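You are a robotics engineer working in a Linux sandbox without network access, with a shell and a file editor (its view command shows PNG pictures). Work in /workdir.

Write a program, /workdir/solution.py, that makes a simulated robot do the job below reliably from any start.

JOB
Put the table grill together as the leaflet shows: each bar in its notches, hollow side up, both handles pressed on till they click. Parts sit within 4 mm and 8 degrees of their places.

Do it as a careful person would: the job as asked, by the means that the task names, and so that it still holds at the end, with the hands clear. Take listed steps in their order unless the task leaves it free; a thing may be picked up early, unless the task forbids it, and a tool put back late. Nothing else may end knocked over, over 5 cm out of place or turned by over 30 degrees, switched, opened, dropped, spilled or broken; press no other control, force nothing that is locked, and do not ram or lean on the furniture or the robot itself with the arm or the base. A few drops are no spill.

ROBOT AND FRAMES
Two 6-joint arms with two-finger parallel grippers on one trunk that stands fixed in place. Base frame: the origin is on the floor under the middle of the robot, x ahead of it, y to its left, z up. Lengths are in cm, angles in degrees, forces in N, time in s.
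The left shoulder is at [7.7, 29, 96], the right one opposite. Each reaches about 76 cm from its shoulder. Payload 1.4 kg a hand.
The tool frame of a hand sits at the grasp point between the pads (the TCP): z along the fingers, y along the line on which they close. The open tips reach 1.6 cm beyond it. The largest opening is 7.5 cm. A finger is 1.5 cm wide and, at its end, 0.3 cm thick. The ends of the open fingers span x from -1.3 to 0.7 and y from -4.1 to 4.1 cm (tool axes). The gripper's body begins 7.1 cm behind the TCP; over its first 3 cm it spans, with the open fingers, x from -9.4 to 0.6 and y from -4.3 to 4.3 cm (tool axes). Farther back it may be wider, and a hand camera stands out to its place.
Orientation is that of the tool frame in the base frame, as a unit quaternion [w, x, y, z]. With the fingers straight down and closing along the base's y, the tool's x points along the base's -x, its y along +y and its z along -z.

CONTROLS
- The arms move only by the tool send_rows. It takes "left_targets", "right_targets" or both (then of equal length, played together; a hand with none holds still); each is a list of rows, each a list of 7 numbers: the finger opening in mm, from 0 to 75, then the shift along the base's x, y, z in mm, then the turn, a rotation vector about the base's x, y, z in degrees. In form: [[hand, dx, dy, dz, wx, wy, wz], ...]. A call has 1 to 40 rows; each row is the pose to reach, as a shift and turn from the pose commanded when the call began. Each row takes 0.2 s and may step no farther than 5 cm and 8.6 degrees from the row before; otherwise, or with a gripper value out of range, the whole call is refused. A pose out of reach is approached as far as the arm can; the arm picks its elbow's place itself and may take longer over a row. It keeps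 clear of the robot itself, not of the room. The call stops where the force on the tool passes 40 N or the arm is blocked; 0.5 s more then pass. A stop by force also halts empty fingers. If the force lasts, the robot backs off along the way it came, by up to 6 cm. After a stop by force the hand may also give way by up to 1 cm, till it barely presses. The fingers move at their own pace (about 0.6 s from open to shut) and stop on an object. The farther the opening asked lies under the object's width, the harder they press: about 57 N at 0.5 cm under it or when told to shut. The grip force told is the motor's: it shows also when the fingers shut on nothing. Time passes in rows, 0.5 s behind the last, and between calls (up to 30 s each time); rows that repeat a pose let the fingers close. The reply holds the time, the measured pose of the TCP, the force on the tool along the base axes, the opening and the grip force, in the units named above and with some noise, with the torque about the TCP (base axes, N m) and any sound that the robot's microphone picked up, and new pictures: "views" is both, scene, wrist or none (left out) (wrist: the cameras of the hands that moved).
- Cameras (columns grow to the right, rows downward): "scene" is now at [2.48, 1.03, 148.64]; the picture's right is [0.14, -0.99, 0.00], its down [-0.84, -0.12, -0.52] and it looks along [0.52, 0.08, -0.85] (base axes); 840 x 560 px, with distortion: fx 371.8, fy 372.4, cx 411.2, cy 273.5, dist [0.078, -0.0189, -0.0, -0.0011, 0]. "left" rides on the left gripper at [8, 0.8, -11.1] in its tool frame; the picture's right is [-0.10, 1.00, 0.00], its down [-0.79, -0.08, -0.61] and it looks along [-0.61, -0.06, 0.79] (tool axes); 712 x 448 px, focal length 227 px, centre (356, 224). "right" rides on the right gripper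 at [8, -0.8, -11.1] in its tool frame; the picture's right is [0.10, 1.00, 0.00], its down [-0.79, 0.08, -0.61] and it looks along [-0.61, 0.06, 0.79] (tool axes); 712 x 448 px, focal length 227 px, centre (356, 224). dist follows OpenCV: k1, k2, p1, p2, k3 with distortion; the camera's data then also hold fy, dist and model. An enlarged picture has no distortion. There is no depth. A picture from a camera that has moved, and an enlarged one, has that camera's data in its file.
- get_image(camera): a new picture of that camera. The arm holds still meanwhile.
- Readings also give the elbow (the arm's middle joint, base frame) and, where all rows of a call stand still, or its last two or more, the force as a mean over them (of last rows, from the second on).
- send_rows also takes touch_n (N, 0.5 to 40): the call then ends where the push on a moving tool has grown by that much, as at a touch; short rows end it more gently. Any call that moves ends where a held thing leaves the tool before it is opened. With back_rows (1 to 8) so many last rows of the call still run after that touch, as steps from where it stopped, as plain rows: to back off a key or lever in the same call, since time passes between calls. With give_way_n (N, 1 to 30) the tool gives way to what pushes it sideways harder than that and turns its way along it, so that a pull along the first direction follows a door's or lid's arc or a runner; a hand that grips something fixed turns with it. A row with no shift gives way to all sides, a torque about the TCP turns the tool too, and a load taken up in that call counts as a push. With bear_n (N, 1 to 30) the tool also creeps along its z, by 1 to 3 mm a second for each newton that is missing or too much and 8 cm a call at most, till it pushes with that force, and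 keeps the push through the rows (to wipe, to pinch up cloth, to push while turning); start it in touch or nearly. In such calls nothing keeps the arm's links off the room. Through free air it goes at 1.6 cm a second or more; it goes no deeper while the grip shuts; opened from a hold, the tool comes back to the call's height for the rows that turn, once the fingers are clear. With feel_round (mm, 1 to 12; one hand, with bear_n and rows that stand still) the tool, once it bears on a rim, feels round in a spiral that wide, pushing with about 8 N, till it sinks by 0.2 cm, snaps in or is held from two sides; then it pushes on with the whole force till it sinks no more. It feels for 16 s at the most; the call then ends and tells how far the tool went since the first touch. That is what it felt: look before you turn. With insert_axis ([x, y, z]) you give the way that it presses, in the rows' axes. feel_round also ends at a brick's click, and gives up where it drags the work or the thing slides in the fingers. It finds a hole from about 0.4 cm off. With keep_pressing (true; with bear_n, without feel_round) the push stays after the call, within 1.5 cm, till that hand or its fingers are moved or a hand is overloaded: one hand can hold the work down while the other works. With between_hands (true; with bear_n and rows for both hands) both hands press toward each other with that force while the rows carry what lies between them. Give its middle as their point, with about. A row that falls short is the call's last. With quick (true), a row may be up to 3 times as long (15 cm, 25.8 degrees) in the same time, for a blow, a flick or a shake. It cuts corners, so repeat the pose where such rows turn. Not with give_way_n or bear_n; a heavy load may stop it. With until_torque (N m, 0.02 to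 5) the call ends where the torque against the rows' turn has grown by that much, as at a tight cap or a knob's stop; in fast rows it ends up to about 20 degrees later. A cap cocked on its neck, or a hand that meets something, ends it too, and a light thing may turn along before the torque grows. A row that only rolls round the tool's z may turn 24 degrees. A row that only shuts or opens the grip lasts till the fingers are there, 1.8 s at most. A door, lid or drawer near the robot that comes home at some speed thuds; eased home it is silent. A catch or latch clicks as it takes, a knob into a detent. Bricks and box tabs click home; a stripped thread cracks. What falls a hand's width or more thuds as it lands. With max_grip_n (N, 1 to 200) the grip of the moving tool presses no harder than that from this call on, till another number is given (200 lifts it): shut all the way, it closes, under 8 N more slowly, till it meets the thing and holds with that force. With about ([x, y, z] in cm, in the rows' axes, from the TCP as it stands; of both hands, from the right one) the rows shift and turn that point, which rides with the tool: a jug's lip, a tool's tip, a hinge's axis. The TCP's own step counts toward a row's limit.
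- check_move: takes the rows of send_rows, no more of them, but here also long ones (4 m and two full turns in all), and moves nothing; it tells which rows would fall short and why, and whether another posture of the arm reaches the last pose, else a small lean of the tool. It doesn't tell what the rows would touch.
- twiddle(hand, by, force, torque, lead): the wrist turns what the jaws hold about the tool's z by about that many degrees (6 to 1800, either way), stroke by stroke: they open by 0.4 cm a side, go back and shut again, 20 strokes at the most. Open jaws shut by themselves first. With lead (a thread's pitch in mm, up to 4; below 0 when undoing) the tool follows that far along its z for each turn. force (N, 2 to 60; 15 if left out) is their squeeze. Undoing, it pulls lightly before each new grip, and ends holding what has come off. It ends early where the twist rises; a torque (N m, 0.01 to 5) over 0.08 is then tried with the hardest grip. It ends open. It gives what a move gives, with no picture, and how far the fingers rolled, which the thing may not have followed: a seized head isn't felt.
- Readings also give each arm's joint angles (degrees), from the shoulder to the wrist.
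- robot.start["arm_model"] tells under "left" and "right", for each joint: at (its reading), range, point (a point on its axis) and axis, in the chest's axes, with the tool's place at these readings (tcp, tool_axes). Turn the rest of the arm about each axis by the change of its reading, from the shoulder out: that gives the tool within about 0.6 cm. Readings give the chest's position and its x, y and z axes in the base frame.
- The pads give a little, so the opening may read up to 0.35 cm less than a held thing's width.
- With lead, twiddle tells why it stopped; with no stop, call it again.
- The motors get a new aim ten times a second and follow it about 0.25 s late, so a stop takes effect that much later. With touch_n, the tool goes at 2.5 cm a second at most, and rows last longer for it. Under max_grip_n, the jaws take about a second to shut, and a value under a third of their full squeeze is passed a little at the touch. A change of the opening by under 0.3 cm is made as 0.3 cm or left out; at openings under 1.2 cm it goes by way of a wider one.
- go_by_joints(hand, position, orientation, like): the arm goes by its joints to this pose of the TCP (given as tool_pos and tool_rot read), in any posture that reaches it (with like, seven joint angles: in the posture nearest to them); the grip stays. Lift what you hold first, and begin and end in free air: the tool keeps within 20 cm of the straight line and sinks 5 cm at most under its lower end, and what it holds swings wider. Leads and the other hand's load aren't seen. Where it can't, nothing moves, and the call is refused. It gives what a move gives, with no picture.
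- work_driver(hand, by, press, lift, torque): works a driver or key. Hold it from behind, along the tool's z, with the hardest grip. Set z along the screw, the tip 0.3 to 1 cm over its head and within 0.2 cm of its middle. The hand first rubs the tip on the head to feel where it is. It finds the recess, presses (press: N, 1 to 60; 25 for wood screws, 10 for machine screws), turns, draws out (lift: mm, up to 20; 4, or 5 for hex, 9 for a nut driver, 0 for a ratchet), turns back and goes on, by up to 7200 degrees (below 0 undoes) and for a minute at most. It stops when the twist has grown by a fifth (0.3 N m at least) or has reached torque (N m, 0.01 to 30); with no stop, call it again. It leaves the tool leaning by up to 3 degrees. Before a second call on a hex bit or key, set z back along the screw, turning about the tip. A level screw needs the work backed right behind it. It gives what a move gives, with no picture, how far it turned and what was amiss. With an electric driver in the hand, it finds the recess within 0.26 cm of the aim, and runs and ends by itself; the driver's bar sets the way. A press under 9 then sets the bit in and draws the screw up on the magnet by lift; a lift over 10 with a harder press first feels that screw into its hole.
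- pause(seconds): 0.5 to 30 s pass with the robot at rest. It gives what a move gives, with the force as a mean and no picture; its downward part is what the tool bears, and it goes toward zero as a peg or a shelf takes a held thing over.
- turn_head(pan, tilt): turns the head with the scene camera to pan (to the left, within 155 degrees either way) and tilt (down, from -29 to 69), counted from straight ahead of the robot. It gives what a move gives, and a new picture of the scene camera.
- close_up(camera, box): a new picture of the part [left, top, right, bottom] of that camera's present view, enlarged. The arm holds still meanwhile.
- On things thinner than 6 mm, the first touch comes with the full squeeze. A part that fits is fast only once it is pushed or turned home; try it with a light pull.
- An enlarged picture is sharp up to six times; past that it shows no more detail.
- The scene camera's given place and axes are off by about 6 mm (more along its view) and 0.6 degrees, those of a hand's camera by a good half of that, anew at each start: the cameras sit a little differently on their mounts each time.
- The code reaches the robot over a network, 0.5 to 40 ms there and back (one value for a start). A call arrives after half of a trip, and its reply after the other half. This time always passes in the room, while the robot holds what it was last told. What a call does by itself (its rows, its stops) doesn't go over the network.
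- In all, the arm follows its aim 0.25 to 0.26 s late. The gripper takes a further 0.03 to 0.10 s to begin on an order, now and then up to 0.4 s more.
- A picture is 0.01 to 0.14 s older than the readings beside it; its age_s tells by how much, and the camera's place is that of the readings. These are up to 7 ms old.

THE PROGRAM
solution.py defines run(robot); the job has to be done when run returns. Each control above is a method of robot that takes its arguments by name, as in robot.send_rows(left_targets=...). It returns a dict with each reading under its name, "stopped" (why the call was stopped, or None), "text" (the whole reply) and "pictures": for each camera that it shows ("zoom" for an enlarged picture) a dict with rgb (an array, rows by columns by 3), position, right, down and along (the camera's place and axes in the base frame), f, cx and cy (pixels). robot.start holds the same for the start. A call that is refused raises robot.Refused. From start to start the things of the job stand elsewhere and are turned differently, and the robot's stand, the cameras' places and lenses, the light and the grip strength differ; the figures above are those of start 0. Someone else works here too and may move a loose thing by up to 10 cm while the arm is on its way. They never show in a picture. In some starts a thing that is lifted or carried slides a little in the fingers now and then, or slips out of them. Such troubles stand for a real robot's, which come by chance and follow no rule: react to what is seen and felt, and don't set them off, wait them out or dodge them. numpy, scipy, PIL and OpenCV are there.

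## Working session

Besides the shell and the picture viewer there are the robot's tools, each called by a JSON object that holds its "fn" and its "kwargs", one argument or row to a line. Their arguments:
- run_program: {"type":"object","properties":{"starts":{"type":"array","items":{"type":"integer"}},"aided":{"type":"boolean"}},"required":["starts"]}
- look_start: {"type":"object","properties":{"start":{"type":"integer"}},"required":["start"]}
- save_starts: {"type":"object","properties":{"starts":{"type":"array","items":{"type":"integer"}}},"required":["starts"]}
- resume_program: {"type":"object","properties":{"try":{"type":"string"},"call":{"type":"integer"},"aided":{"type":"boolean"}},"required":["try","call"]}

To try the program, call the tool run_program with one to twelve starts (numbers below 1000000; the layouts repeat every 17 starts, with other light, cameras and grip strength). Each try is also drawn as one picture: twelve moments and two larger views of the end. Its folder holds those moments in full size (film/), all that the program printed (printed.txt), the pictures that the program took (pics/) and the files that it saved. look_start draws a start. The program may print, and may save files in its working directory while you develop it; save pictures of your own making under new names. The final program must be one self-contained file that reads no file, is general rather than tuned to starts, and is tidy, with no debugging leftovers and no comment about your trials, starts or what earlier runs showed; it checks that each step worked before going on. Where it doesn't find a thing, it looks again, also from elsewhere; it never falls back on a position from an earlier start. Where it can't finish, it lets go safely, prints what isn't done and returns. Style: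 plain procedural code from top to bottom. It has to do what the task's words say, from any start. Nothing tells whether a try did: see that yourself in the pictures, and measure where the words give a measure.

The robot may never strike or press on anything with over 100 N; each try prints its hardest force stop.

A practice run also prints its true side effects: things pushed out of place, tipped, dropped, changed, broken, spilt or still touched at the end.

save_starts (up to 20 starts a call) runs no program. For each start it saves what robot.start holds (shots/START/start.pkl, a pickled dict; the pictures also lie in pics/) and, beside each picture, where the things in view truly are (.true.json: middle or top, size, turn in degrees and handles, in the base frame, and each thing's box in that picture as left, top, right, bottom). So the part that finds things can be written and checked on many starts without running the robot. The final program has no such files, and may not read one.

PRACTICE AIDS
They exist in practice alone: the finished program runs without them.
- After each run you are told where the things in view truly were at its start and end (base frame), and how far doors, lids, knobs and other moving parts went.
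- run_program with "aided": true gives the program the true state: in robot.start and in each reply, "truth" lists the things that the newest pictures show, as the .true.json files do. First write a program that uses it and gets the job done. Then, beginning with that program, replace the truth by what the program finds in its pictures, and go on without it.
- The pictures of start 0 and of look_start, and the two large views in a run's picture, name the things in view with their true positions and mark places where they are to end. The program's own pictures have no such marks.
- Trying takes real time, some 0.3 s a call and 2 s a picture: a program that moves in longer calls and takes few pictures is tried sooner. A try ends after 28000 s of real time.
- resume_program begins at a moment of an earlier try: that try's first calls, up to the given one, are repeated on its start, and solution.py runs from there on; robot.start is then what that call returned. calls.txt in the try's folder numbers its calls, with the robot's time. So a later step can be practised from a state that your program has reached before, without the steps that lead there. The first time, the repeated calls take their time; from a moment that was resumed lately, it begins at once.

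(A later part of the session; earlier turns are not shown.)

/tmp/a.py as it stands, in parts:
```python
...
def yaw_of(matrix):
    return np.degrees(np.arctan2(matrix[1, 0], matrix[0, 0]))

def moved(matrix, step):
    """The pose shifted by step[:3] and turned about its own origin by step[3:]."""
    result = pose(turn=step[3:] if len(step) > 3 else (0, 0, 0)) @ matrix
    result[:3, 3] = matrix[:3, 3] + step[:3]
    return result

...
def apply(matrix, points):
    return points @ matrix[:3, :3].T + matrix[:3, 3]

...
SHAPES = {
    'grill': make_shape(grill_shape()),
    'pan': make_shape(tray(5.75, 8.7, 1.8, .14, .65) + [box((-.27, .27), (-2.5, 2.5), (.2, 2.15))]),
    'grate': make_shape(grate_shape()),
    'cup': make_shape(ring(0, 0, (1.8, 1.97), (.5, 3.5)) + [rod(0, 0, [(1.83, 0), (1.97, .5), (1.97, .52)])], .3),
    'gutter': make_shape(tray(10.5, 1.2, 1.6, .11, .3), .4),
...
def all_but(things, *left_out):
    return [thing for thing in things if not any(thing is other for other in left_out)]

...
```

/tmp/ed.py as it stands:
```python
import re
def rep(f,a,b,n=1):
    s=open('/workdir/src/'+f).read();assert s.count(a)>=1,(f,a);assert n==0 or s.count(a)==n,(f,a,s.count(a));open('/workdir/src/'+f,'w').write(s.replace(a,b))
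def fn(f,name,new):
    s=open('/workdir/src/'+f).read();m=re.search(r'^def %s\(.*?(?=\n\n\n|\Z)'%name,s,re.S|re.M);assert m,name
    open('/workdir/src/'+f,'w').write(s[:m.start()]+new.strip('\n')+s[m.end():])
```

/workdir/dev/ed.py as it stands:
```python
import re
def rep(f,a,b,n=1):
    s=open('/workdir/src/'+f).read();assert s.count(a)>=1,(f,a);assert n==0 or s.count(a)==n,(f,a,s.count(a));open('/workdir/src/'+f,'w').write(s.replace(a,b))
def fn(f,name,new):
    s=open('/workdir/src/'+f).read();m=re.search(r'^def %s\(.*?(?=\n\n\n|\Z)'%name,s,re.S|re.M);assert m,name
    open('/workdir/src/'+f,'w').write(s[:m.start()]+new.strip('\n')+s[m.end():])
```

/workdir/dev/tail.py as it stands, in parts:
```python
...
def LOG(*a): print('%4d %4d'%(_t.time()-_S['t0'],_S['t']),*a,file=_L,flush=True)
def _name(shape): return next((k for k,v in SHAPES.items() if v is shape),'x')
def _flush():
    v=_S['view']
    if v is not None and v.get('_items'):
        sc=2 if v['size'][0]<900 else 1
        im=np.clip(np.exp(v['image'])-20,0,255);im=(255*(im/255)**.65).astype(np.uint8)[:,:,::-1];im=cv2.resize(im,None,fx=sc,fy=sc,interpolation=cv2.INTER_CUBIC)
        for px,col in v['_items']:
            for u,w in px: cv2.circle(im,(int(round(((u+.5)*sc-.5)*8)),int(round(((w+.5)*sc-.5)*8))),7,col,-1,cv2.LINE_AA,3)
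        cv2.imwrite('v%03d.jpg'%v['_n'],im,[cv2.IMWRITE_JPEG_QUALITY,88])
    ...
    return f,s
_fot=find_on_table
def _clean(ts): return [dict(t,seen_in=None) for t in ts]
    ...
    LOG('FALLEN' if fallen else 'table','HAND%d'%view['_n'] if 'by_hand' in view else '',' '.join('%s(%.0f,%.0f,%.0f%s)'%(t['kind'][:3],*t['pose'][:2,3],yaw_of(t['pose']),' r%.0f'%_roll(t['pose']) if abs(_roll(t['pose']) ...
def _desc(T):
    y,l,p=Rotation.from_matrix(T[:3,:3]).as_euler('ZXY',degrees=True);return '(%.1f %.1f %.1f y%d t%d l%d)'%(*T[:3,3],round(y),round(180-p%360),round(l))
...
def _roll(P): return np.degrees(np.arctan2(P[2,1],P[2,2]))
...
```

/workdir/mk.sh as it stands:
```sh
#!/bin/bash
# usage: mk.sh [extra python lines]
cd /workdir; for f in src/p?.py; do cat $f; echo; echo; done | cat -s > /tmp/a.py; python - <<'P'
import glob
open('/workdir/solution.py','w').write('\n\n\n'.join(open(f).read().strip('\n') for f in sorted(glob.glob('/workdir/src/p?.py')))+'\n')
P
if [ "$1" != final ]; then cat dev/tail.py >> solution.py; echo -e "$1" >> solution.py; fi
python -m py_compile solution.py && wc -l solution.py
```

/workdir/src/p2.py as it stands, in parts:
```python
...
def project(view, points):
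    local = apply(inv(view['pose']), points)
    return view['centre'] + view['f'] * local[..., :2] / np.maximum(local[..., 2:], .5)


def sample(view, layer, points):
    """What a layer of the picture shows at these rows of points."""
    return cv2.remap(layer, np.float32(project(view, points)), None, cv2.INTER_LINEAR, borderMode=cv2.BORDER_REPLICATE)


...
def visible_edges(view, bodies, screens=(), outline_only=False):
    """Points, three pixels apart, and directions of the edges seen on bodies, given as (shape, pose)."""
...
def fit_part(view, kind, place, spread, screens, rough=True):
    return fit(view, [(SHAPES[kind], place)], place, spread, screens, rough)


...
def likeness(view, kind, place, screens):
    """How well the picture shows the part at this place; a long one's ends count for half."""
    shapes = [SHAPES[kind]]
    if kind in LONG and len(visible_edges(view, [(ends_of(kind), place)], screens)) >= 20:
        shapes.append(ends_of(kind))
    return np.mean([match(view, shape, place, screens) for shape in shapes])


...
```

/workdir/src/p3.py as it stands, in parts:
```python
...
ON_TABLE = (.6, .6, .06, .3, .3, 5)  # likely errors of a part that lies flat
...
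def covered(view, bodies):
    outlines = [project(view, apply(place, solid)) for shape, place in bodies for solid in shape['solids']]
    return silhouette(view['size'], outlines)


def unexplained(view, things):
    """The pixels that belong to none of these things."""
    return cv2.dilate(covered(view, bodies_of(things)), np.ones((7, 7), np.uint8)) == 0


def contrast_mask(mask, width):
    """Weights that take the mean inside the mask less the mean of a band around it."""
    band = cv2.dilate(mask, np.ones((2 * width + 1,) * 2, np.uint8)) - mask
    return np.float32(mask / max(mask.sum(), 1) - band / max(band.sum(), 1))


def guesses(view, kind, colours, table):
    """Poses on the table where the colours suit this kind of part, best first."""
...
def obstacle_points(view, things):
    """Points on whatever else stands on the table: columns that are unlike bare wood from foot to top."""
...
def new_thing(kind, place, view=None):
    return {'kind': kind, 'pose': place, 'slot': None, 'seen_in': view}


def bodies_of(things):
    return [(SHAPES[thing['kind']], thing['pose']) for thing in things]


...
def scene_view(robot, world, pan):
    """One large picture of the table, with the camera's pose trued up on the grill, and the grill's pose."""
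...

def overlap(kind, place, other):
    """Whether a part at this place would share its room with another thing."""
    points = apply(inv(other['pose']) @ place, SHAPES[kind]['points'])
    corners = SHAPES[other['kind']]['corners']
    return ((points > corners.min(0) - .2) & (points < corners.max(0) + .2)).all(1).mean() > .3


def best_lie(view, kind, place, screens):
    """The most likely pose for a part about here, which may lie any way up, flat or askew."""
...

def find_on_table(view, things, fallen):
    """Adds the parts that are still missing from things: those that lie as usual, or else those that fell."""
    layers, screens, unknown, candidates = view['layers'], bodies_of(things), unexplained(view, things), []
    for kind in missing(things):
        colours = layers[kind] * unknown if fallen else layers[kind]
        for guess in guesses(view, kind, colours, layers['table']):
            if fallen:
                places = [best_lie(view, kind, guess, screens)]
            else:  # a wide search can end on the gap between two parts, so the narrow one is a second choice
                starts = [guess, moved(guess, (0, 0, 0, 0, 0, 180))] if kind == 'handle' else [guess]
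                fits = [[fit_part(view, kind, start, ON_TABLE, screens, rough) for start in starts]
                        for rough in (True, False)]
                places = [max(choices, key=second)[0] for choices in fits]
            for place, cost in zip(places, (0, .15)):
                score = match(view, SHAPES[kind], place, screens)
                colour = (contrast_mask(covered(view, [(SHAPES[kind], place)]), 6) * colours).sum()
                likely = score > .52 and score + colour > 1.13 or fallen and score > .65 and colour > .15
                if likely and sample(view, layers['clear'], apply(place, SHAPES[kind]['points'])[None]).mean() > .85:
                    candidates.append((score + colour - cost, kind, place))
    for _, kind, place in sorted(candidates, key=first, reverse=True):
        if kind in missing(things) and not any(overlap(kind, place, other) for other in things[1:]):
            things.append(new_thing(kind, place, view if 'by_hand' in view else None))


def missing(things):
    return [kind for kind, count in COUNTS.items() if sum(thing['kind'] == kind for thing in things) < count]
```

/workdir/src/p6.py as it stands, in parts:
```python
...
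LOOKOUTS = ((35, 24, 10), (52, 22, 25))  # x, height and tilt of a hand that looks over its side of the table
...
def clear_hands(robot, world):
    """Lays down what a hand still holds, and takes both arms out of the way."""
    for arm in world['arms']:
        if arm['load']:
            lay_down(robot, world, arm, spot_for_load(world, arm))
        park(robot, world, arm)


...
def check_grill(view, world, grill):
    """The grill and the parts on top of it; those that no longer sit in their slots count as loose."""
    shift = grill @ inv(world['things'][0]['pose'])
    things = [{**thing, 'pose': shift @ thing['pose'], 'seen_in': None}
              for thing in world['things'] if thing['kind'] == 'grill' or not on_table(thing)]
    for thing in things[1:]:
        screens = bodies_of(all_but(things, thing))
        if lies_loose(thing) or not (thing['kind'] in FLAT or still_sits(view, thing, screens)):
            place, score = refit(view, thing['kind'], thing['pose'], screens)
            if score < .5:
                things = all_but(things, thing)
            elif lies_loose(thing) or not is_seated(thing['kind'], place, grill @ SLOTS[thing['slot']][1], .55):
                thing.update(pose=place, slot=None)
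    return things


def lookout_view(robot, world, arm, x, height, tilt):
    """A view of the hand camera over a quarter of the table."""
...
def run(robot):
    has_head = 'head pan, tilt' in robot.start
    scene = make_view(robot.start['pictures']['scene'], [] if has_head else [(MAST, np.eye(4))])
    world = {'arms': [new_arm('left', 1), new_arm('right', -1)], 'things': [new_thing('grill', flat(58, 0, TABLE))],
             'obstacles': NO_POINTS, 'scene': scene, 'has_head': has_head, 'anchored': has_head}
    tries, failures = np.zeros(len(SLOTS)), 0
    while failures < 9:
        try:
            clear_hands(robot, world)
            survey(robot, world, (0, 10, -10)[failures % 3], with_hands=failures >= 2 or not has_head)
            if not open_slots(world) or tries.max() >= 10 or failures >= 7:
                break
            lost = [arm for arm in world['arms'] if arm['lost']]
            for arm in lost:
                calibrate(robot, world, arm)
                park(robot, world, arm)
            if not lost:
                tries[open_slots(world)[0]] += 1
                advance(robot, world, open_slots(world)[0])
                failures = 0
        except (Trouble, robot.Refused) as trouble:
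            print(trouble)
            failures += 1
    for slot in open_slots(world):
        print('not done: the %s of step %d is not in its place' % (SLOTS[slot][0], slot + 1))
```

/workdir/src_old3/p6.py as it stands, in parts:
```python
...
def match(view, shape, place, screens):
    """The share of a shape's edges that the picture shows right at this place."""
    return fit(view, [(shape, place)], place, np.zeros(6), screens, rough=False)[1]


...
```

```bash
cd /workdir; python - <<'P'
exec(open('/workdir/dev/ed.py').read())
fn('p3.py','find_on_table','''def sightings(view, things, fallen):
    """Rated candidates for the parts that are missing from things: those that lie as usual, or those that fell."""
    layers, screens, unknown, found = view['layers'], bodies_of(things), unexplained(view, things), []
    for kind in missing(things):
        shape, colours = SHAPES[kind], layers[kind] * unknown if fallen else layers[kind]
        for guess in guesses(view, kind, colours, layers['table']):
            if fallen:
                places = [best_lie(view, kind, guess, screens)]
            else:  # a wide search can end on the gap between two parts, so the narrow one is a second choice
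                starts = [guess, moved(guess, (0, 0, 0, 0, 0, 180))] if kind == 'handle' else [guess]
                fits = [[fit_part(view, kind, start, ON_TABLE, screens, rough) for start in starts]
                        for rough in (True, False)]
                places = [max(choices, key=second)[0] for choices in fits]
            for place, cost in zip(places, (0, .15)):
                score = match(view, shape, place, screens)
                colour = (contrast_mask(covered(view, [(shape, place)]), 6) * colours).sum()
                likely = score > .52 and score + colour > 1.13 or fallen and score > .65 and colour > .15
                if likely and sample(view, layers['clear'], apply(place, shape['points'])[None]).mean() > .85:
                    rating = likeness(view, kind, place, screens) + min(colour, .6) - cost
                    found.append((rating, new_thing(kind, place, view if 'by_hand' in view else None)))
    return found


def completed(things, candidates):
    """These things, and the best of the candidates that are still missing and have room."""
    things = list(things)
    for _, thing in sorted(candidates, key=first, reverse=True):
        if thing['kind'] in missing(things) and not any(overlap(thing, other) for other in things[1:]):
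            things.append(thing)
    return things
''')
rep('p3.py','''def overlap(kind, place, other):
    """Whether a part at this place would share its room with another thing."""
    points = apply(inv(other['pose']) @ place, SHAPES[kind]['points'])''','''def overlap(thing, other):
    """Whether a part would share its room with another."""
    points = apply(inv(other['pose']) @ thing['pose'], SHAPES[thing['kind']]['points'])''')
fn('p6.py','survey','''def survey(robot, world, failures):
    """Finds everything anew. The hand cameras look for what is hidden, and all over once things have gone wrong."""
    view, grill = scene_view(robot, world, (0, 10, -10)[failures % 3])
    placed = check_grill(view, world, grill)
    views, candidates = [view], sightings(view, placed, fallen=False)
    world['things'] = completed(placed, candidates)
    for arm, lookout in itertools.product(world['arms'], LOOKOUTS):
        wanted = failures >= 3 or missing(world['things']) and not world['has_head']
        if wanted and not arm['lost']:
            views.append(lookout_view(robot, world, arm, *lookout))
            candidates += sightings(views[-1], placed, fallen=False)
            world['things'] = completed(placed, candidates)
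    candidates = [item for each in views for item in sightings(each, world['things'], fallen=True)]
    world['things'] = completed(world['things'], candidates)
    world.update(obstacles=obstacle_points(view, world['things']),
                 table=cv2.erode(view['layers']['table'], np.ones((21, 21), np.uint8)))
    if len(views) > 1:
        clear_hands(robot, world)
''')
rep('p6.py',"survey(robot, world, (0, 10, -10)[failures % 3], with_hands=failures >= 2 or not has_head)","survey(robot, world, failures)")
s=open('dev/tail.py').read()
a=s.index("_fot=find_on_table");b=s.index("def _desc(T)")
s=s[:a]+'''_si=sightings
def _clean(ts): return [dict(t,seen_in=None) for t in ts]
def _list(ts): return ' '.join('%s%s(%.0f,%.0f,%.0f%s)'%(t['kind'][:3],'*'*bool(t['seen_in']),*t['pose'][:2,3],yaw_of(t['pose']),' r%.0f'%_roll(t['pose']) if abs(_roll(t['pose']))>5 else '') for t in ts)
def sightings(view,things,fallen):
    _S['quiet']=1
    if not fallen and (_S.get('keep') or 'by_hand' in view): _pk.dump((view['_p'],view['pose'],_clean(things),_S['truth'],[(_name(a),b) for a,b in view['screens']]),open('s%03d.pkl'%view['_n'],'wb'))
    r=_si(view,things,fallen);_S['quiet']=0
    if not missing(things): return r
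    new=completed(things,r)[len(things):];m=missing(things+new)
    view['_items']+=[(project(view,visible_edges(view,bodies_of([t]))[:,:3]),(255,255,0)) for t in new];_S['view']=view;_flush();_S['view']=None
    LOG('FALLEN' if fallen else 'table','HAND%d'%view['_n'] if 'by_hand' in view else '',_list(things[:1]+new),'MISSING' if m else '',*m);return r
_su=survey
def survey(robot,world,failures):
    _su(robot,world,failures)
    if any(t['seen_in'] for t in world['things']): LOG('table ALL',_list(t for t in world['things'] if t['slot'] is None),*missing(world['things']))
'''+s[b:]
open('dev/tail.py','w').write(s)
P
grep -n "overlap(" src/*.py; awk 'length>120{print FILENAME": "FNR}' src/*.py; cat src/p5.py
```

```text
src/p3.py:155:def overlap(thing, other):
src/p3.py:201:        if thing['kind'] in missing(things) and not any(overlap(thing, other) for other in things[1:]):
# ---------------------------------------------------------------- choosing hands, grasps and stopovers

# Where the parts belong, in the grill's frame and in the leaflet's order.
SLOTS = ([('pan', flat(0, 0, 3.9)), ('grate', flat(0, 0, 6.33)), ('cup', flat(-10.3, 0, 3.0)),
          ('gutter', flat(-9.36, 0, 7.16, 90))] + [('bar', flat(0, y, 9.08)) for y in NOTCHES]
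         + [('handle', flat(0, y, 9.7)) for y in (-14.33, 14.33)])

# The way in, from the slot: where a part waits first, and then for each narrow passage
# the height at which it is lined up and the height at which it has to be right.
WAITS = {'pan': (-.3, 0, 8.2), 'grate': (0, 0, 7.0), 'cup': (-1.6, 0, 2.4), 'gutter': (-1.6, 0, 2.4),
         'bar': (0, 0, 3.4), 'handle': (0, 0, 3.8)}
GATES = {'pan': [(3.0, 2.2), (1.3, .7), (.45, 0)], 'grate': [(4.8, 3.9), (1.2, .2)], 'cup': [(1.2, .5)],
         'gutter': [(1.35, .65), (.4, 0)], 'bar': [(2.0, 1.25)], 'handle': [(2.5, 1.8)]}
FINGERTIP = pose((.62, 0, 1.42))
NO_POINTS = np.zeros((0, 3))


# The roll at which a part is laid down when it was taken upright, on its side or upside down.
# From a slant it tips on to the next better lie by itself.
LAID_AT = {'cup': (0, 90, 118), 'gutter': (0, 28, 118), 'bar': (0, 28, 118), 'handle': (0, 88.5, 88.5)}


def grasp(kind, place, yaw, tilt, opening, width, cost=0.0, roll=None, release=None):
    """A grasp, given for the part as it rests on the table, and kept in the part's frame."""
    return {'pose': inv(resting(kind, 0, 0, 0, roll)) @ tool(np.add(place, (0, 0, TABLE)), yaw, tilt),
            'opening': opening, 'width': width, 'release': release or opening,
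            'cost': cost + .004 * max(tilt - 36, 0) ** 2}


GRASPS = {
    'pan': [grasp('pan', (-.4, 0, 2.1), 0, tilt, 7, 5) for tilt in range(30, 50, 2)],
    'grate': ([grasp('grate', (-.4, 0, 2.2), 0, tilt, 7, 4.76) for tilt in range(30, 52, 3)]
              + [grasp('grate', (0, -1, 2.2), 90, tilt, 3, .82) for tilt in range(30, 52, 3)]),
    'cup': ([grasp('cup', (-.3, 0, 2.7), 0, tilt, 5.6, 3.9) for tilt in range(10, 50, 6)]
            + [grasp('cup', (0, -.6, 2.4), yaw, tilt, 5.6, 3.9, 1, 90)
               for yaw in (90, -90) for tilt in range(-35, 36, 7)]
            + [grasp('cup', (0, 0, 2.6), yaw, tilt, 5.6, 3.9, 1, 180) for yaw in (90, -90) for tilt in (-15, 30, 40)]),
    'gutter': ([grasp('gutter', (-2.6, y, 2.0), 0, tilt, 1.5, .15, .001 * (tilt - 15) ** 2)
                for y in (1.14, -1.14) for tilt in range(-25, 40, 10)]
               + [grasp('gutter', (-x, 0, 2.0), 0, tilt, width + 1.4, width, 1, roll)
                  for roll, width in ((90, 1.6), (-90, 1.6), (180, 2.4)) for x in (3, 7) for tilt in (0, 15, 30)]),
    'bar': ([grasp('bar', (-x, 0, 2.45), 0, tilt, 3.4, 2, .03 * x * x, release=2.6)
             for x in (2, 3.5, 5) for tilt in (10, 20, 30, 38, 44, 50)]
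            + [grasp('bar', (-3.5, y, 3.0), 0, tilt, 1.3, .2, 5) for y in (.92, -.92) for tilt in (15, 30, 44)]
            + [grasp('bar', (-7.3, 0, 2.05), 0, tilt, 3.4, 2.05, 1, roll)
               for roll in (90, -90, 180) for tilt in (-15, 0, 15, 30)]),
    'handle': ([grasp('handle', (0, .3, 2.05), yaw, tilt, 4.4, 2.8, 2 * (abs(tilt) > 30))
                for yaw in (90, -90) for tilt in (-40, *range(-30, 31, 5), 38, 46)]
               + [grasp('handle', (.6 * k, 0, 2.05), 90 + 90 * k, tilt, 6.4, 4.65, 4)
                  for k in (1, -1) for tilt in (20, 32, 44)]
               + [grasp('handle', (-.3, 0, 3.2), 0, tilt, 4.4, 2.9, 1, 0) for tilt in (15, 30, 45)]),
}


def twins(kind, place):
    """The turns about its own axis that leave a part at this place looking the same."""
    step = 10 if kind in ROUND and abs(place[2, 2]) > .7 else 180
    return np.array([flat(0, 0, 0, yaw) for yaw in range(0, 360, step)])


def points_of(thing):
    return apply(thing['pose'], SHAPES[thing['kind']]['points'])


def on_table(thing):
    return points_of(thing)[:, 2].min() < TABLE + 2.5


def all_but(things, *left_out):
    return [thing for thing in things if not any(thing is other for other in left_out)]


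def solid_points(world, *left_out):
    return np.vstack([world['obstacles'], *map(points_of, all_but(world['things'], *left_out))])


def columns(points):
    """The points, and more of them underneath."""
    return np.vstack([points - (0, 0, down) for down in (0, 2.5, 5, 8)])


def gap_to(shape, place, points):
    """The distance from the shape at this place to the nearest of the points, up to 2 cm."""
    local, corners = apply(inv(place), points), shape['corners']
    near = ((local > corners.min(0) - 2) & (local < corners.max(0) + 2)).all(1)
    return depth(shape, local[near]).min(initial=2)


def barrier(margin, least, scale):
    return np.where(margin > least, (scale / np.maximum(margin, least)) ** 2, np.inf)


def reach_cost(arm, poses, rise):
    """Grows as tool poses, or the poses this much higher, come near the limits of the arm."""
    raised = poses.copy()
    raised[..., 2, 3] += rise
    joints, spare = joints_for(arm, np.array([poses, raised]))
    margin = np.minimum(joints - LOW, np.minimum(HIGH, (75, *HIGH[1:])) - joints).min((0, -1))
    return barrier(spare.min(0), .3, 1.5) + barrier(margin, 3, 7)


def room_cost(place, opening, points):
    """Grows as the hand, on its way down to this pose, comes near the table, the robot or the points."""
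    hand = hand_shape(opening)
    points = points[norm(points - place[:3, 3], axis=1) < 25]
    over_table = apply(place, np.vstack(hand['solids'][4:]))[:, 2].min() - TABLE
    gap = gap_to(hand, place, columns(points))
    before_robot = apply(place, hand['corners'])[:, 0].min() - BODY_FRONT
    return barrier(min(over_table, before_robot, gap), .12, .4)


def grasp_costs(arm, kind, place, rise, points=None, fingers='opening'):
    """For each grasp of a part at this place: the cost, and the best of the tool poses that give it."""
    poses = place @ twins(kind, place)[:, None] @ np.array([option['pose'] for option in GRASPS[kind]])
    costs = np.where(poses[..., 2, 2] < -.25, reach_cost(arm, poses, rise), np.inf)
    if points is not None:
        for twin, index in np.argwhere(np.isfinite(costs)):
            costs[twin, index] += room_cost(poses[twin, index], GRASPS[kind][index][fingers], points)
    best, each = costs.argmin(0), np.arange(costs.shape[1])
    return costs[best, each] + [option['cost'] / 2 for option in GRASPS[kind]], poses[best, each]


def rests_on_rim(kind, place):
    """Whether a pan or grate at this place in the grill's frame lies firmly on the rim."""
    points = SHAPES['grill']['points']
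    points = apply(inv(place), points[points[:, 2] > RIM - .01])[:, :2]
    points = points[(abs(points) < SHAPES[kind]['points'][:, :2].max(0) - .9).all(1)]
    return len(points) > 5 and ConvexHull(points, qhull_options='QJ').equations[:, 2].max() < -1.6


@functools.lru_cache
def rim_spots(kind):
    spots = [flat(x, y, RIM, yaw) for x in range(-6, 1, 2) for y in range(-10, 11, 2) for yaw in range(-80, 91, 10)]
    return [spot for spot in spots if rests_on_rim(kind, spot)]


def lie_of(thing):
    """0 for a part that is upright, 1 for one on its side, 2 for one that is upside down."""
    return int(np.digitize(-thing['pose'][2, 2], (-.7, .7)))


def must_be_tipped(thing):
    return lie_of(thing) > (thing['kind'] in ROUND)


def cells_of(points):
    return np.clip(np.int32((points[:, :2] - GRID[0, 0]) / CELL), 0, np.array(GRID.shape[:2]) - 1)


def free_room(world, thing, keep_clear):
    """For each cell of the table, the distance to the nearest other thing or point that has to stay clear."""
    outlines = [cells_of(apply(other['pose'], solid))[:, ::-1]
                for other in all_but(world['things'], thing) for solid in SHAPES[other['kind']]['solids']]
    free = 1 - silhouette(world['table'].shape[::-1], outlines)
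    free[tuple(cells_of(np.vstack([world['obstacles'], keep_clear])).T)] = 0
    return CELL * cv2.distanceTransform(free, cv2.DIST_L2, 5) * world['table']


def stopovers(world, thing, keep_clear=NO_POINTS):
    """Places where a part could be laid down for a while, each with a cost that grows the tighter it is there."""
    kind, grill = thing['kind'], world['things'][0]['pose']
    if kind in FLAT:
        return [(grill @ spot, 0) for spot in rim_spots(kind)]
    roll, step, room = LAID_AT[kind][lie_of(thing)], 2 if kind in LONG else 3, free_room(world, thing, keep_clear)
    yaws = range(0, 360, 30) if roll else range(0, 180, 15) if kind in LONG else [0]
    spots = [resting(kind, x, y, yaw, roll) for x in range(34, 71, step) for y in range(-45, 52, step) for yaw in yaws]
    gaps = [room[tuple(cells_of(apply(spot, SHAPES[kind]['points'])).T)].min() for spot in spots]
    return [(spot, max(4 / gap ** 2 - 1, 0)) for spot, gap in zip(spots, gaps) if gap > .8]


def plan_move(world, thing, goal, keep_clear=NO_POINTS):
    """The next leg for a part: straight to the goal, or to a stopover from where the goal is easier.

    With no goal, to any stopover. Gives the cost of the whole way, the arm, the grasp, and
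    the tool's poses for taking and for leaving the part; the last item tells a stopover."""
    kind, arms, points = thing['kind'], world['arms'], solid_points(world, thing)
    rise = WAITS[kind][2]
    take, take_poses = map(np.array, zip(*[grasp_costs(arm, kind, thing['pose'], 4, points) for arm in arms]))

    def leg(cost, leave, leave_poses, stopover):
        a, g = np.unravel_index((take + leave).argmin(), take.shape)
        return {'cost': take[a, g] + leave[a, g] + cost, 'arm': arms[a], 'grasp': GRASPS[kind][g],
                'take': take_poses[a, g], 'leave': leave_poses[a, g], 'stopover': stopover}

    def onward(costs):
        return 0 if goal is None else (costs + seat).min() + 2

    best = {'cost': np.inf}
    if goal is not None:
        seat, seat_poses = map(np.array, zip(*[grasp_costs(arm, kind, goal, rise, points, 'release') for arm in arms]))
        best = leg(0, seat, seat_poses, False)
    if best['cost'] < 9 or not np.isfinite(take.min()):
        return best
    spots = stopovers(world, thing, keep_clear)
    rough = [np.array([grasp_costs(arm, kind, spot, 3)[0] for arm in arms]) + tight for spot, tight in spots]
    bounds = [(take + costs).min() + onward(costs) for costs in rough]
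    for tried, index in enumerate(np.argsort(bounds)):
        if bounds[index] >= best['cost'] or tried >= (25 if best['cost'] < 30 else 120):
            break
        spot, tight = spots[index]
        costs, poses = map(np.array, zip(*[grasp_costs(arm, kind, spot, 3, points) for arm in arms]))
        best = min(best, leg(onward(costs + tight), costs + tight, poses, True), key=lambda item: item['cost'])
    return best


def spot_for_load(world, arm):
    """The easiest place to lay the held part down again, just as the hand holds it."""
    thing, points = arm['load'], solid_points(world, arm['load'])
    thing['pose'] = arm['origin']
    spots = [(spot @ twin, tight) for spot, tight in stopovers(world, thing) for twin in twins(thing['kind'], spot)]
    spots, costs = map(np.array, zip((arm['origin'], 2), *spots))
    tools = spots @ inv(arm['hold'])
    costs = costs + np.where(tools[:, 2, 2] < -.25, reach_cost(arm, tools, 3), np.inf)
    return spots[min([0, *np.argsort(costs)[:300]],
                     key=lambda index: costs[index] + room_cost(tools[index], arm['grasp']['release'], points))]


def lies_loose(thing):
    return thing['kind'] != 'grill' and thing['slot'] is None


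def hook_point(kind, place, back):
    """Where the fingertips catch a flat part to draw it back: behind the pan's wall, or in a slot of the grate."""
    way = (back @ place[:3, :3])[:2]
    x, y = way * ({'pan': (2.8, 5.7), 'grate': (5.1, 9)}[kind] / (abs(way) + 1e-9)).min()
    return apply(place, np.array([x, y // 2 * 2 + 1 if kind == 'grate' else y, 0]))


def pulls(arm, thing, points):
    """Ways to get at a part: where it lies, or for a flat one, after a pull with the fingertips towards the robot.

    Each has its cost, the tool's poses during the pull, and the bodies that need room."""
    kind, place = thing['kind'], thing['pose']
    bearing = np.degrees(np.arctan2(place[1, 3] - 30 * arm['side'], place[0, 3] - 6))
    ways = itertools.product((0, -20, 20), range(4, 17, 2)) if kind in FLAT else []
    for swing, distance in [(0, 0), *ways]:
        back = -flat(0, 0, 0, bearing + swing)[:3, 0]
        shifts = np.linspace(0, distance, distance // 2 + 1)[:, None] * back
        costs, poses = grasp_costs(arm, kind, moved(place, shifts[-1]), 4, points)
        cost, path = 2 * costs.min() + .1 * distance + .02 * abs(swing), []
        room = [(hand_shape(GRASPS[kind][costs.argmin()]['opening']), poses[costs.argmin()])]
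        if distance and cost < 20:
            tools = np.array([[tool(tip, bearing + swing, tilt) @ inv(FINGERTIP) for tilt in range(26, 50)]
                              for tip in hook_point(kind, place, back) + shifts])
            efforts = reach_cost(arm, tools, 4) + np.arange(24) / 15
            path = [row[effort.argmin()] for row, effort in zip(tools, efforts)]
            room += [(hand_shape(0), step) for step in path]
            room += [(SHAPES[kind], moved(place, shift)) for shift in shifts[1:]]
            cost += efforts[0].min() + barrier(min(gap_to(shape, step, points) for shape, step in room[1:]), .4, 1)
        yield {'cost': cost, 'arm': arm, 'path': path, 'room': room}


def plan_access(world, thing):
    """The best way to get at a part that is hard to take, with the loose parts that must give way first."""
    others = [other for other in world['things'] if lies_loose(other) and other is not thing]
    points = solid_points(world, thing, *others)
    ways = [way for arm in world['arms'] for way in pulls(arm, thing, points) if way['cost'] < 40]
    for way in ways:
        way['blockers'] = [other for other in others
                           if any(gap_to(shape, place, points_of(other)) < .7 for shape, place in way['room'])]
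    return min(ways, key=lambda way: way['cost'] + 3 * len(way['blockers']), default=None)


def way_out(world, arm):
    """Tool poses that slide a part which was just gripped on the table out from under whatever overhangs it."""
    shape, place, points = SHAPES[arm['load']['kind']], carried(arm), solid_points(world, arm['load'])
    shadow = points[points[:, 2] > TABLE + 2.5] * (1, 1, 0) + (0, 0, place[2, 3] + .1)
    if not on_table(arm['load']) or gap_to(shape, place, shadow) > .4:
        return []
    for distance, lift, bearing in itertools.product(range(1, 12), (2.6, .9), range(0, 360, 30)):
        shifts = np.linspace(0, distance, distance + 1)[:, None] * flat(0, 0, 0, bearing)[:3, 0]
        path = np.array([moved(true_pose(arm), shift + (0, 0, lift)) for shift in shifts])
        if (gap_to(shape, moved(place, shifts[-1]), shadow) > 1 and np.isfinite(reach_cost(arm, path[-1], 4))
                and all(gap_to(shape, step @ arm['hold'], points) > .2 for step in path)
                and gap_to(hand_shape(arm['grasp']['opening']), path[-1], points) > .2):
            return [path[0], path[-1]]
    return []
```

```bash
cd /workdir; python - <<'P'
exec(open('/workdir/dev/ed.py').read())
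rep('p3.py',"if likely and sample(view, layers['clear'], apply(place, shape['points'])[None]).mean() > .85:","if likely and in_plain_view(view, kind, place):")
rep('p3.py','''def sightings(''','''def in_plain_view(view, kind, place):
    """Whether neither the robot nor the picture's border hides much of a part at this place."""
    return sample(view, view['layers']['clear'], apply(place, SHAPES[kind]['points'])[None]).mean() > .85


def sightings(''')
rep('p6.py','''    for thing in things[1:]:
        screens = bodies_of(all_but(things, thing))
        if lies''','''    for thing in [thing for thing in things[1:] if in_plain_view(view, thing['kind'], thing['pose'])]:
        screens = bodies_of(all_but(things, thing))
        if lies''')
P
./mk.sh; rm -rf runs/0[0-2]*_start*/pics runs/0[0-2]*_start*/film; du -sh runs
```

```text
1755 solution.py
23G	runs
```

{"fn": "run_program", "kwargs": {
  "starts": [83,1047,1063,1065,1074,1083,87,90]
}}

```text
start 83: the program ran to its end; ended at 1039 s after 497 calls; force stops 0; side effects: none; picture: runs/048_start83/film.png
truly, at the start (base frame, cm): table grill middle [56.9, 4.4, 79.2], turned -90.0 degrees; ash pan middle [62.3, 34.1, 75.1], turned -89.0 degrees; coal grate middle [69.0, -29.7, 75.1], turned -178.0 degrees; grease cup middle [40.7, -6.9, 75.8], turned 102.0 degrees; grease gutter middle [31.6, 5.5, 74.8], turned -93.0 degrees; grill bar middle [41.5, 24.5, 75.0], turned -90.0 degrees; grill bar middle [44.9, 31.6, 75.0], turned -90.0 degrees; grill bar middle [43.9, 42.0, 75.0], turned 131.0 degrees; grill bar middle [39.1, -15.2, 75.0], turned -91.0 degrees; grill bar middle [43.7, -23.4, 75.0], turned -87.0 degrees; grill bar middle [40.6, -31.5, 75.0], turned -104.0 degrees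; wooden handle middle [39.8, 14.5, 75.5], turned -77.0 degrees; wooden handle middle [39.5, 4.5, 75.5], turned -27.0 degrees; long mixer tube middle [40.0, -42.0, 77.7], turned -90.0 degrees; long mixer tube middle [47.0, -47.0, 77.7], turned -90.0 degrees
truly, at the end (base frame, cm): table grill middle [56.9, 4.4, 79.2], turned -90.0 degrees; ash pan middle [59.4, 4.4, 79.0], turned -90.0 degrees; coal grate middle [59.3, 4.5, 81.5], turned -90.0 degrees; grease cup middle [49.0, 4.4, 78.8], turned 179.0 degrees; grease gutter middle [49.9, 4.5, 82.0], turned -90.0 degrees; grill bar middle [59.1, 6.2, 84.1], turned -90.0 degrees; grill bar middle [59.2, 9.8, 84.1], turned -90.0 degrees; grill bar middle [59.1, 13.4, 84.1], turned 90.0 degrees; grill bar middle [59.2, 2.6, 84.1], turned -90.0 degrees; grill bar middle [59.2, -1.0, 84.1], turned -90.0 degrees; grill bar middle [59.2, -4.6, 84.1], turned -90.0 degrees; wooden handle middle [59.3, 18.7, 83.7], turned 102.0 degrees; wooden handle middle [59.4, -9.9, 83.7], turned -120.0 degrees

start 1047: the program ran to its end; ended at 1419 s after 652 calls; force stops 0; side effects: none; picture: runs/048_start1047/film.png
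truly, at the start (base frame, cm): table grill middle [59.6, -3.5, 79.2], turned -91.0 degrees; ash pan middle [66.5, 26.0, 75.1], turned -91.0 degrees; coal grate middle [76.3, -32.9, 75.1], turned -6.0 degrees; grease cup middle [44.5, -4.0, 75.8], turned 44.0 degrees; grease gutter middle [37.2, 0.7, 74.8], turned -97.0 degrees; grill bar middle [48.9, 33.6, 75.0], turned -77.0 degrees; grill bar middle [45.4, 19.9, 75.0], turned -91.0 degrees; grill bar middle [48.8, 24.6, 75.0], turned -85.0 degrees; grill bar middle [49.8, -25.2, 75.0], turned -87.0 degrees; grill bar middle [46.5, -29.5, 75.0], turned -90.0 degrees; grill bar middle [48.8, -38.0, 75.0], turned -82.0 degrees; wooden handle middle [43.3, 15.3, 75.5], turned -29.0 degrees; wooden handle middle [41.0, -16.5, 75.5], turned 162.0 degrees; long mixer tube middle [45.0, -52.0, 77.7], turned -90.0 degrees
truly, at the end (base frame, cm): table grill middle [59.6, -3.5, 79.2], turned -91.0 degrees; ash pan middle [62.1, -3.5, 79.0], turned -92.0 degrees; coal grate middle [61.9, -3.6, 81.5], turned -92.0 degrees; grease cup middle [51.7, -3.4, 78.8], turned 14.0 degrees; grease gutter middle [52.8, -3.5, 82.0], turned -92.0 degrees; grill bar middle [62.0, 5.4, 84.1], turned -91.0 degrees; grill bar middle [61.9, -1.8, 84.1], turned -91.0 degrees; grill bar middle [61.9, 1.8, 84.1], turned -91.0 degrees; grill bar middle [61.8, -5.4, 84.1], turned -91.0 degrees; grill bar middle [61.6, -12.6, 84.1], turned -91.0 degrees; grill bar middle [61.8, -9.0, 84.1], turned -91.0 degrees; wooden handle middle [62.4, 10.7, 83.7], turned 98.0 degrees; wooden handle middle [61.7, -17.9, 83.7], turned -131.0 degrees
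the bar is no longer where it was
the bar is no longer where it was
the bar is no longer where it was
the bar does not sit as it should

start 1063: the program ran to its end; ended at 1426 s after 618 calls; force stops 0; side effects: none; picture: runs/048_start1063/film.png
truly, at the start (base frame, cm): table grill middle [55.0, 5.0, 79.2], turned -90.0 degrees; ash pan middle [61.3, 36.9, 75.1], turned -79.0 degrees; coal grate middle [69.1, -23.7, 75.1], turned -173.0 degrees; grease cup middle [38.8, 2.9, 75.8], turned -156.0 degrees; grease gutter middle [31.2, 0.6, 74.8], turned -89.0 degrees; grill bar middle [41.5, 24.5, 75.0], turned -90.0 degrees; grill bar middle [39.3, 28.1, 75.0], turned -90.0 degrees; grill bar middle [40.2, 35.5, 75.0], turned -68.0 degrees; grill bar middle [41.7, -14.8, 75.0], turned -97.0 degrees; grill bar middle [39.4, -20.2, 75.0], turned -94.0 degrees; grill bar middle [41.8, -29.5, 75.0], turned -81.0 degrees; wooden handle middle [41.7, 20.1, 75.5], turned -173.0 degrees; wooden handle middle [39.0, 12.6, 75.5], turned -156.0 degrees; long mixer tube middle [40.0, -42.0, 77.7], turned -90.0 degrees
truly, at the end (base frame, cm): table grill middle [55.0, 5.0, 79.2], turned -90.0 degrees; ash pan middle [57.5, 5.0, 79.0], turned -90.0 degrees; coal grate middle [57.3, 5.0, 81.5], turned -90.0 degrees; grease cup middle [47.1, 5.1, 78.8], turned -64.0 degrees; grease gutter middle [48.3, 5.1, 82.0], turned -90.0 degrees; grill bar middle [57.3, 6.8, 84.1], turned -90.0 degrees; grill bar middle [57.3, 10.4, 84.1], turned -90.0 degrees; grill bar middle [57.3, 14.0, 84.1], turned -90.0 degrees; grill bar middle [57.3, 3.2, 84.1], turned -90.0 degrees; grill bar middle [57.3, -0.4, 84.1], turned -90.0 degrees; grill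 bar middle [57.4, -4.0, 84.1], turned -90.0 degrees; wooden handle middle [57.5, 19.3, 83.7], turned 139.0 degrees; wooden handle middle [57.5, -9.3, 83.7], turned -105.0 degrees

start 1065: the program ran to its end; ended at 1433 s after 626 calls; force stops 0; side effects: none; picture: runs/048_start1065/film.png
truly, at the start (base frame, cm): table grill middle [60.1, 5.0, 79.2], turned -90.0 degrees; ash pan middle [64.2, 33.3, 75.1], turned -89.0 degrees; coal grate middle [67.7, -25.1, 75.1], turned 86.0 degrees; grease cup middle [46.1, 9.6, 75.8], turned 180.0 degrees; grease gutter middle [40.2, 7.2, 74.8], turned -91.0 degrees; grill bar middle [46.7, 25.0, 75.0], turned -87.0 degrees; grill bar middle [46.4, 30.7, 75.0], turned -91.0 degrees; grill bar middle [46.5, 34.5, 75.0], turned -90.0 degrees; grill bar middle [45.5, -14.8, 75.0], turned -89.0 degrees; grill bar middle [46.3, -22.0, 75.0], turned -84.0 degrees; grill bar middle [45.2, -30.7, 75.0], turned 67.0 degrees; wooden handle middle [51.6, 46.5, 75.5], turned -8.0 degrees; wooden handle middle [38.8, 44.4, 75.5], turned 106.0 degrees
truly, at the end (base frame, cm): table grill middle [60.1, 5.0, 79.2], turned -90.0 degrees; ash pan middle [62.6, 5.0, 79.0], turned -90.0 degrees; coal grate middle [62.5, 5.0, 81.5], turned 90.0 degrees; grease cup middle [52.2, 5.1, 78.8], turned -159.0 degrees; grease gutter middle [53.2, 4.8, 82.0], turned -91.0 degrees; grill bar middle [62.3, 6.8, 84.1], turned -90.0 degrees; grill bar middle [62.4, 10.4, 84.1], turned -90.0 degrees; grill bar middle [62.4, 14.0, 84.1], turned -90.0 degrees; grill bar middle [62.3, 3.2, 84.1], turned -90.0 degrees; grill bar middle [62.3, -0.4, 84.1], turned -90.0 degrees; grill bar middle [62.3, -4.0, 84.1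], turned 90.0 degrees; wooden handle middle [62.5, 19.3, 83.7], turned 111.0 degrees; wooden handle middle [62.5, -9.3, 83.7], turned -30.0 degrees
the handle slipped out of the fingers

start 1074: the program ran to its end; ended at 1007 s after 486 calls; force stops 0; side effects: none; picture: runs/048_start1074/film.png
truly, at the start (base frame, cm): table grill middle [60.0, -5.0, 79.2], turned -90.0 degrees; ash pan middle [66.7, 25.1, 75.1], turned -91.0 degrees; coal grate middle [69.5, -39.3, 75.1], turned -124.0 degrees; grease cup middle [43.7, -15.5, 75.8], turned -47.0 degrees; grease gutter middle [37.7, -8.2, 74.8], turned -92.0 degrees; grill bar middle [48.4, 14.7, 75.0], turned -91.0 degrees; grill bar middle [46.0, 21.6, 75.0], turned -79.0 degrees; grill bar middle [48.2, 33.4, 75.0], turned -122.0 degrees; grill bar middle [44.3, -24.2, 75.0], turned -87.0 degrees; grill bar middle [44.2, -29.5, 75.0], turned -86.0 degrees; grill bar middle [45.8, -37.5, 75.0], turned -102.0 degrees; wooden handle middle [44.3, 8.2, 75.5], turned -150.0 degrees; wooden handle middle [43.6, -2.6, 75.5], turned 82.0 degrees
truly, at the end (base frame, cm): table grill middle [60.0, -5.0, 79.2], turned -90.0 degrees; ash pan middle [62.4, -5.1, 79.0], turned -90.0 degrees; coal grate middle [62.3, -5.1, 81.5], turned -90.0 degrees; grease cup middle [52.1, -5.1, 78.8], turned -51.0 degrees; grease gutter middle [53.2, -5.2, 82.0], turned -90.0 degrees; grill bar middle [62.4, -3.2, 84.1], turned -90.0 degrees; grill bar middle [62.5, 0.4, 84.1], turned -90.0 degrees; grill bar middle [62.3, 4.0, 84.1], turned -90.0 degrees; grill bar middle [62.3, -6.8, 84.1], turned -90.0 degrees; grill bar middle [62.3, -10.4, 84.1], turned -90.0 degrees; grill bar middle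 [62.3, -14.0, 84.1], turned -90.0 degrees; wooden handle middle [62.5, 9.3, 83.7], turned 130.0 degrees; wooden handle middle [62.5, -19.3, 83.7], turned -99.0 degrees

start 1083: the program ran to its end; ended at 1251 s after 547 calls; force stops 0; side effects: none; picture: runs/048_start1083/film.png
truly, at the start (base frame, cm): table grill middle [56.4, 4.8, 79.2], turned -94.0 degrees; ash pan middle [61.6, 33.7, 75.1], turned -94.0 degrees; coal grate middle [68.7, -30.1, 75.1], turned -80.0 degrees; grease cup middle [41.1, -10.3, 75.8], turned -82.0 degrees; grease gutter middle [31.6, 10.1, 74.8], turned 80.0 degrees; grill bar middle [41.5, 24.5, 75.0], turned -90.0 degrees; grill bar middle [42.5, 30.0, 75.0], turned -95.0 degrees; grill bar middle [40.4, 35.9, 75.0], turned -93.0 degrees; grill bar middle [48.5, -35.7, 75.0], turned 91.0 degrees; grill bar middle [43.4, -16.4, 75.0], turned -98.0 degrees; grill bar middle [43.2, -27.3, 75.0], turned -66.0 degrees; wooden handle middle [46.1, 45.2, 75.5], turned 53.0 degrees; wooden handle middle [41.0, 1.6, 75.5], turned -69.0 degrees; long mixer tube middle [40.0, -42.0, 77.7], turned -90.0 degrees; short mixer tube middle [38.0, -50.0, 76.5], turned -90.0 degrees; long mixer tube middle [47.0, -47.0, 77.7], turned -90.0 degrees
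truly, at the end (base frame, cm): table grill middle [56.4, 4.8, 79.2], turned -94.0 degrees; ash pan middle [58.8, 4.7, 79.0], turned -94.0 degrees; coal grate middle [59.1, 4.8, 81.5], turned -94.0 degrees; grease cup middle [48.5, 5.4, 78.8], turned -13.0 degrees; grease gutter middle [49.5, 5.3, 82.0], turned 86.0 degrees; grill bar middle [58.7, 6.5, 84.1], turned -94.0 degrees; grill bar middle [58.9, 10.1, 84.1], turned -94.0 degrees; grill bar middle [59.3, 13.6, 84.1], turned -94.0 degrees; grill bar middle [58.1, -4.3, 84.1], turned 86.0 degrees; grill bar middle [58.5, 2.9, 84.1], turned -94.0 degrees; grill bar middle [58.3, -0.7, 84.1], turned -94.0 degrees; wooden handle middle [59.7, 18.9, 83.7], turned 107.0 degrees; wooden handle middle [57.9, -9.6, 83.7], turned -122.0 degrees

start 87: the program ran to its end; ended at 981 s after 519 calls; force stops 0; side effects: none; picture: runs/048_start87/film.png
truly, at the start (base frame, cm): table grill middle [63.4, 4.6, 79.2], turned -91.0 degrees; ash pan middle [66.0, 37.4, 75.1], turned -75.0 degrees; coal grate middle [77.0, -25.9, 75.1], turned 119.0 degrees; grease cup middle [45.5, -6.2, 75.8], turned -111.0 degrees; grease gutter middle [39.1, -0.1, 74.8], turned -87.0 degrees; grill bar middle [44.9, 24.9, 75.0], turned -96.0 degrees; grill bar middle [46.5, 29.5, 75.0], turned -90.0 degrees; grill bar middle [49.5, 42.1, 75.0], turned -25.0 degrees; grill bar middle [46.3, -14.5, 75.0], turned -90.0 degrees; grill bar middle [53.8, -22.9, 75.0], turned -77.0 degrees; grill bar middle [48.8, -35.2, 75.0], turned -90.0 degrees; wooden handle middle [38.6, 35.1, 75.5], turned -180.0 degrees; wooden handle middle [45.6, 2.9, 75.5], turned -57.0 degrees; short mixer tube middle [43.0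, -50.0, 76.5], turned -90.0 degrees; long mixer tube middle [45.0, -42.0, 77.7], turned -90.0 degrees; brass jet middle [43.0, -58.0, 75.1], turned -90.0 degrees
truly, at the end (base frame, cm): table grill middle [63.4, 4.6, 79.2], turned -91.0 degrees; ash pan middle [65.9, 4.5, 79.0], turned -90.0 degrees; coal grate middle [65.8, 4.5, 81.5], turned 89.0 degrees; grease cup middle [55.5, 4.7, 78.8], turned -84.0 degrees; grease gutter middle [56.5, 4.8, 82.0], turned -91.0 degrees; grill bar middle [65.6, 6.3, 84.1], turned -91.0 degrees; grill bar middle [65.7, 9.9, 84.1], turned -91.0 degrees; grill bar middle [65.7, 13.5, 84.1], turned -91.0 degrees; grill bar middle [65.6, -0.9, 84.1], turned -91.0 degrees; grill bar middle [65.7, 2.7, 84.1], turned -91.0 degrees; grill bar middle [65.6, -4.5, 84.1], turned -91.0 degrees; wooden handle middle [66.0, 18.8, 83.7], turned 131.0 degrees; wooden handle middle [65.7, -9.8, 83.7], turned -141.0 degrees; brass jet middle [43.0, -58.0, 75.1], turned -90.0 degrees; brass jet middle [43.0, -64.0, 75.1], turned -90.0 degrees; short mixer tube middle [43.0, -50.0, 76.5], turned -90.0 degrees

start 90: the program ran to its end; ended at 973 s after 516 calls; force stops 0; side effects: none; picture: runs/048_start90/film.png
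truly, at the start (base frame, cm): table grill middle [61.5, -0.8, 79.2], turned -89.0 degrees; ash pan middle [65.7, 32.8, 75.1], turned 84.0 degrees; coal grate middle [77.8, -32.0, 75.1], turned -116.0 degrees; grease cup middle [45.7, -30.1, 75.8], turned -177.0 degrees; grease gutter middle [36.5, -1.2, 74.8], turned -89.0 degrees; grill bar middle [45.7, 20.6, 75.0], turned -92.0 degrees; grill bar middle [47.5, 25.8, 75.0], turned -94.0 degrees; grill bar middle [44.5, 32.9, 75.0], turned 101.0 degrees; grill bar middle [46.8, -20.2, 75.0], turned -90.0 degrees; grill bar middle [47.7, -24.1, 75.0], turned -88.0 degrees; grill bar middle [56.7, -39.6, 75.0], turned -159.0 degrees; wooden handle middle [44.6, 4.2, 75.5], turned -19.0 degrees; wooden handle middle [45.5, -5.5, 75.5], turned -116.0 degrees; long mixer tube middle [45.0, -47.0, 77.7], turned -90.0 degrees; short mixer tube middle [43.0, -55.0, 76.5], turned -90.0 degrees; brass jet middle [43.0, -63.0, 75.1], turned -90.0 degrees
truly, at the end (base frame, cm): table grill middle [61.5, -0.8, 79.2], turned -89.0 degrees; ash pan middle [63.9, -0.8, 79.0], turned 91.0 degrees; coal grate middle [64.0, -0.7, 81.5], turned -89.0 degrees; grease cup middle [53.6, -1.0, 78.8], turned 124.0 degrees; grease gutter middle [54.6, -0.8, 82.0], turned -89.0 degrees; grill bar middle [63.7, 1.0, 84.1], turned -89.0 degrees; grill bar middle [63.7, 4.6, 84.1], turned -89.0 degrees; grill bar middle [63.6, 8.2, 84.1], turned 91.0 degrees; grill bar middle [63.7, -2.6, 84.1], turned -89.0 degrees; grill bar middle [63.8, -6.2, 84.1], turned -89.0 degrees; grill bar middle [63.8, -9.8, 84.1], turned -89.0 degrees; wooden handle middle [63.7, 13.5, 83.7], turned 101.0 degrees; wooden handle middle [64.1, -15.1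, 83.7], turned -140.0 degrees; short mixer tube middle [43.0, -55.0, 76.5], turned -90.0 degrees; brass jet middle [43.0, -63.0, 75.1], turned -90.0 degrees; long mixer tube middle [45.0, -47.0, 77.7], turned -90.0 degrees
the right arm stopped in row 20 (right hand): the arm was blocked; the commanded pose is now the measured one
```

```bash
cd /workdir; rm -rf src_old10; cp -r src src_old10; grep -h END runs/048_*/log.txt; grep -n -E "=== slot|table|FALLEN|INSPECT|PLAN|PRINT|SITS" runs/048_start1047/log.txt | awk '/slot 7/{f=1} f' | head -48 | cut -c1-220
```

```text
2166 1418 END 385 MB
2079 1425 END 365 MB
2017 1432 END 372 MB
1638 1006 END 336 MB
1808 1251 END 378 MB
1626 1039 END 402 MB
1668  980 END 343 MB
1605  972 END 342 MB
757:1635 1065 === slot 7 bar call 489 180 MB
758:1640 1065   INSPECT 490 bar [44.02 19.77 73.99] roll -0 -> -1 None -1:162 -2:161 -1:161 164:40 72:21 -180:9
759:1641 1065 PLAN bar 3.1 left (40.5 19.8 76.4 y0 t50 l-1) (57.4 -1.7 85.5 y-1 t50 l0) 
807:1715 1118   SITS True 515 bar est [-0.07  1.81  9.07] tilt 0 0.75 0.75 0.75
818:1739 1136 table  gri(61,-4,-1) han(40,-17,72 r88) bar(40,25,5) bar(47,33,13) han(42,15,-119 r88) 
819:1740 1136 === slot 8 bar call 523 180 MB
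820:1745 1136   INSPECT 524 bar [40.4  24.51 73.99] roll -0 -> -1 None -2:206 -1:206 -1:205 70:58 164:31 91:4
821:1745 1136 PLAN bar 1.4 left (38.4 24.4 76.4 y5 t44 l-1) (58.9 1.8 85.5 y-1 t44 l0) 
868:1819 1189   SITS True 547 bar est [-0.15  5.42  9.04] tilt 0 0.77 0.78 0.78
880:1845 1207 table  gri(61,-4,-1) han(40,-17,71 r88) han(42,15,-119 r88) bar(47,33,13) 
881:1845 1207 === slot 9 bar call 555 180 MB
882:1851 1207   INSPECT 556 bar [47.51 33.42 73.98] roll -0 -> -1 None -1:117 -0:115 -2:112 61:-14 171:-17 -104:-34
883:1851 1207 PLAN bar 6.1 left (44.3 31.8 77.0 y13 t44 l-1) (57.4 4.5 86.1 y-1 t44 l0) 
931:1919 1257   SITS True 580 bar est [-0.2   9.06  9.03] tilt 0 0.64 0.65 0.66
944:1942 1275 table  gri(61,-4,-1) han(40,-17,71 r88) han(42,15,-119 r88) 
945:1942 1275 === slot 10 handle call 588 174 MB
946:1947 1275   INSPECT 589 handle [ 39.76 -16.66  75.45] roll 88 -> 88 None 88:44 88:44 -89:13 89:-26 -88:-26 -89:-36
947:1947 1275 PLAN handle 1.4 right (39.4 -16.6 76.0 y-18 t-15 l0) (60.1 -18.4 83.4 y49 t73 l0) 
1003:2049 1346 table  gri(61,-4,-1) han(42,15,-119 r88) 
1004:2049 1346 === slot 11 handle call 620 185 MB
1005:2054 1346   INSPECT 621 handle [41.97 15.22 75.47] roll 88 -> 88 None 88:25 88:24 -89:-12 89:-23 88:-27 -89:-29
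1006:2055 1346 PLAN handle 4.0 left (42.3 15.1 76.1 y-29 t25 l0) (61.0 11.3 83.4 y99 t-64 l0) 
```

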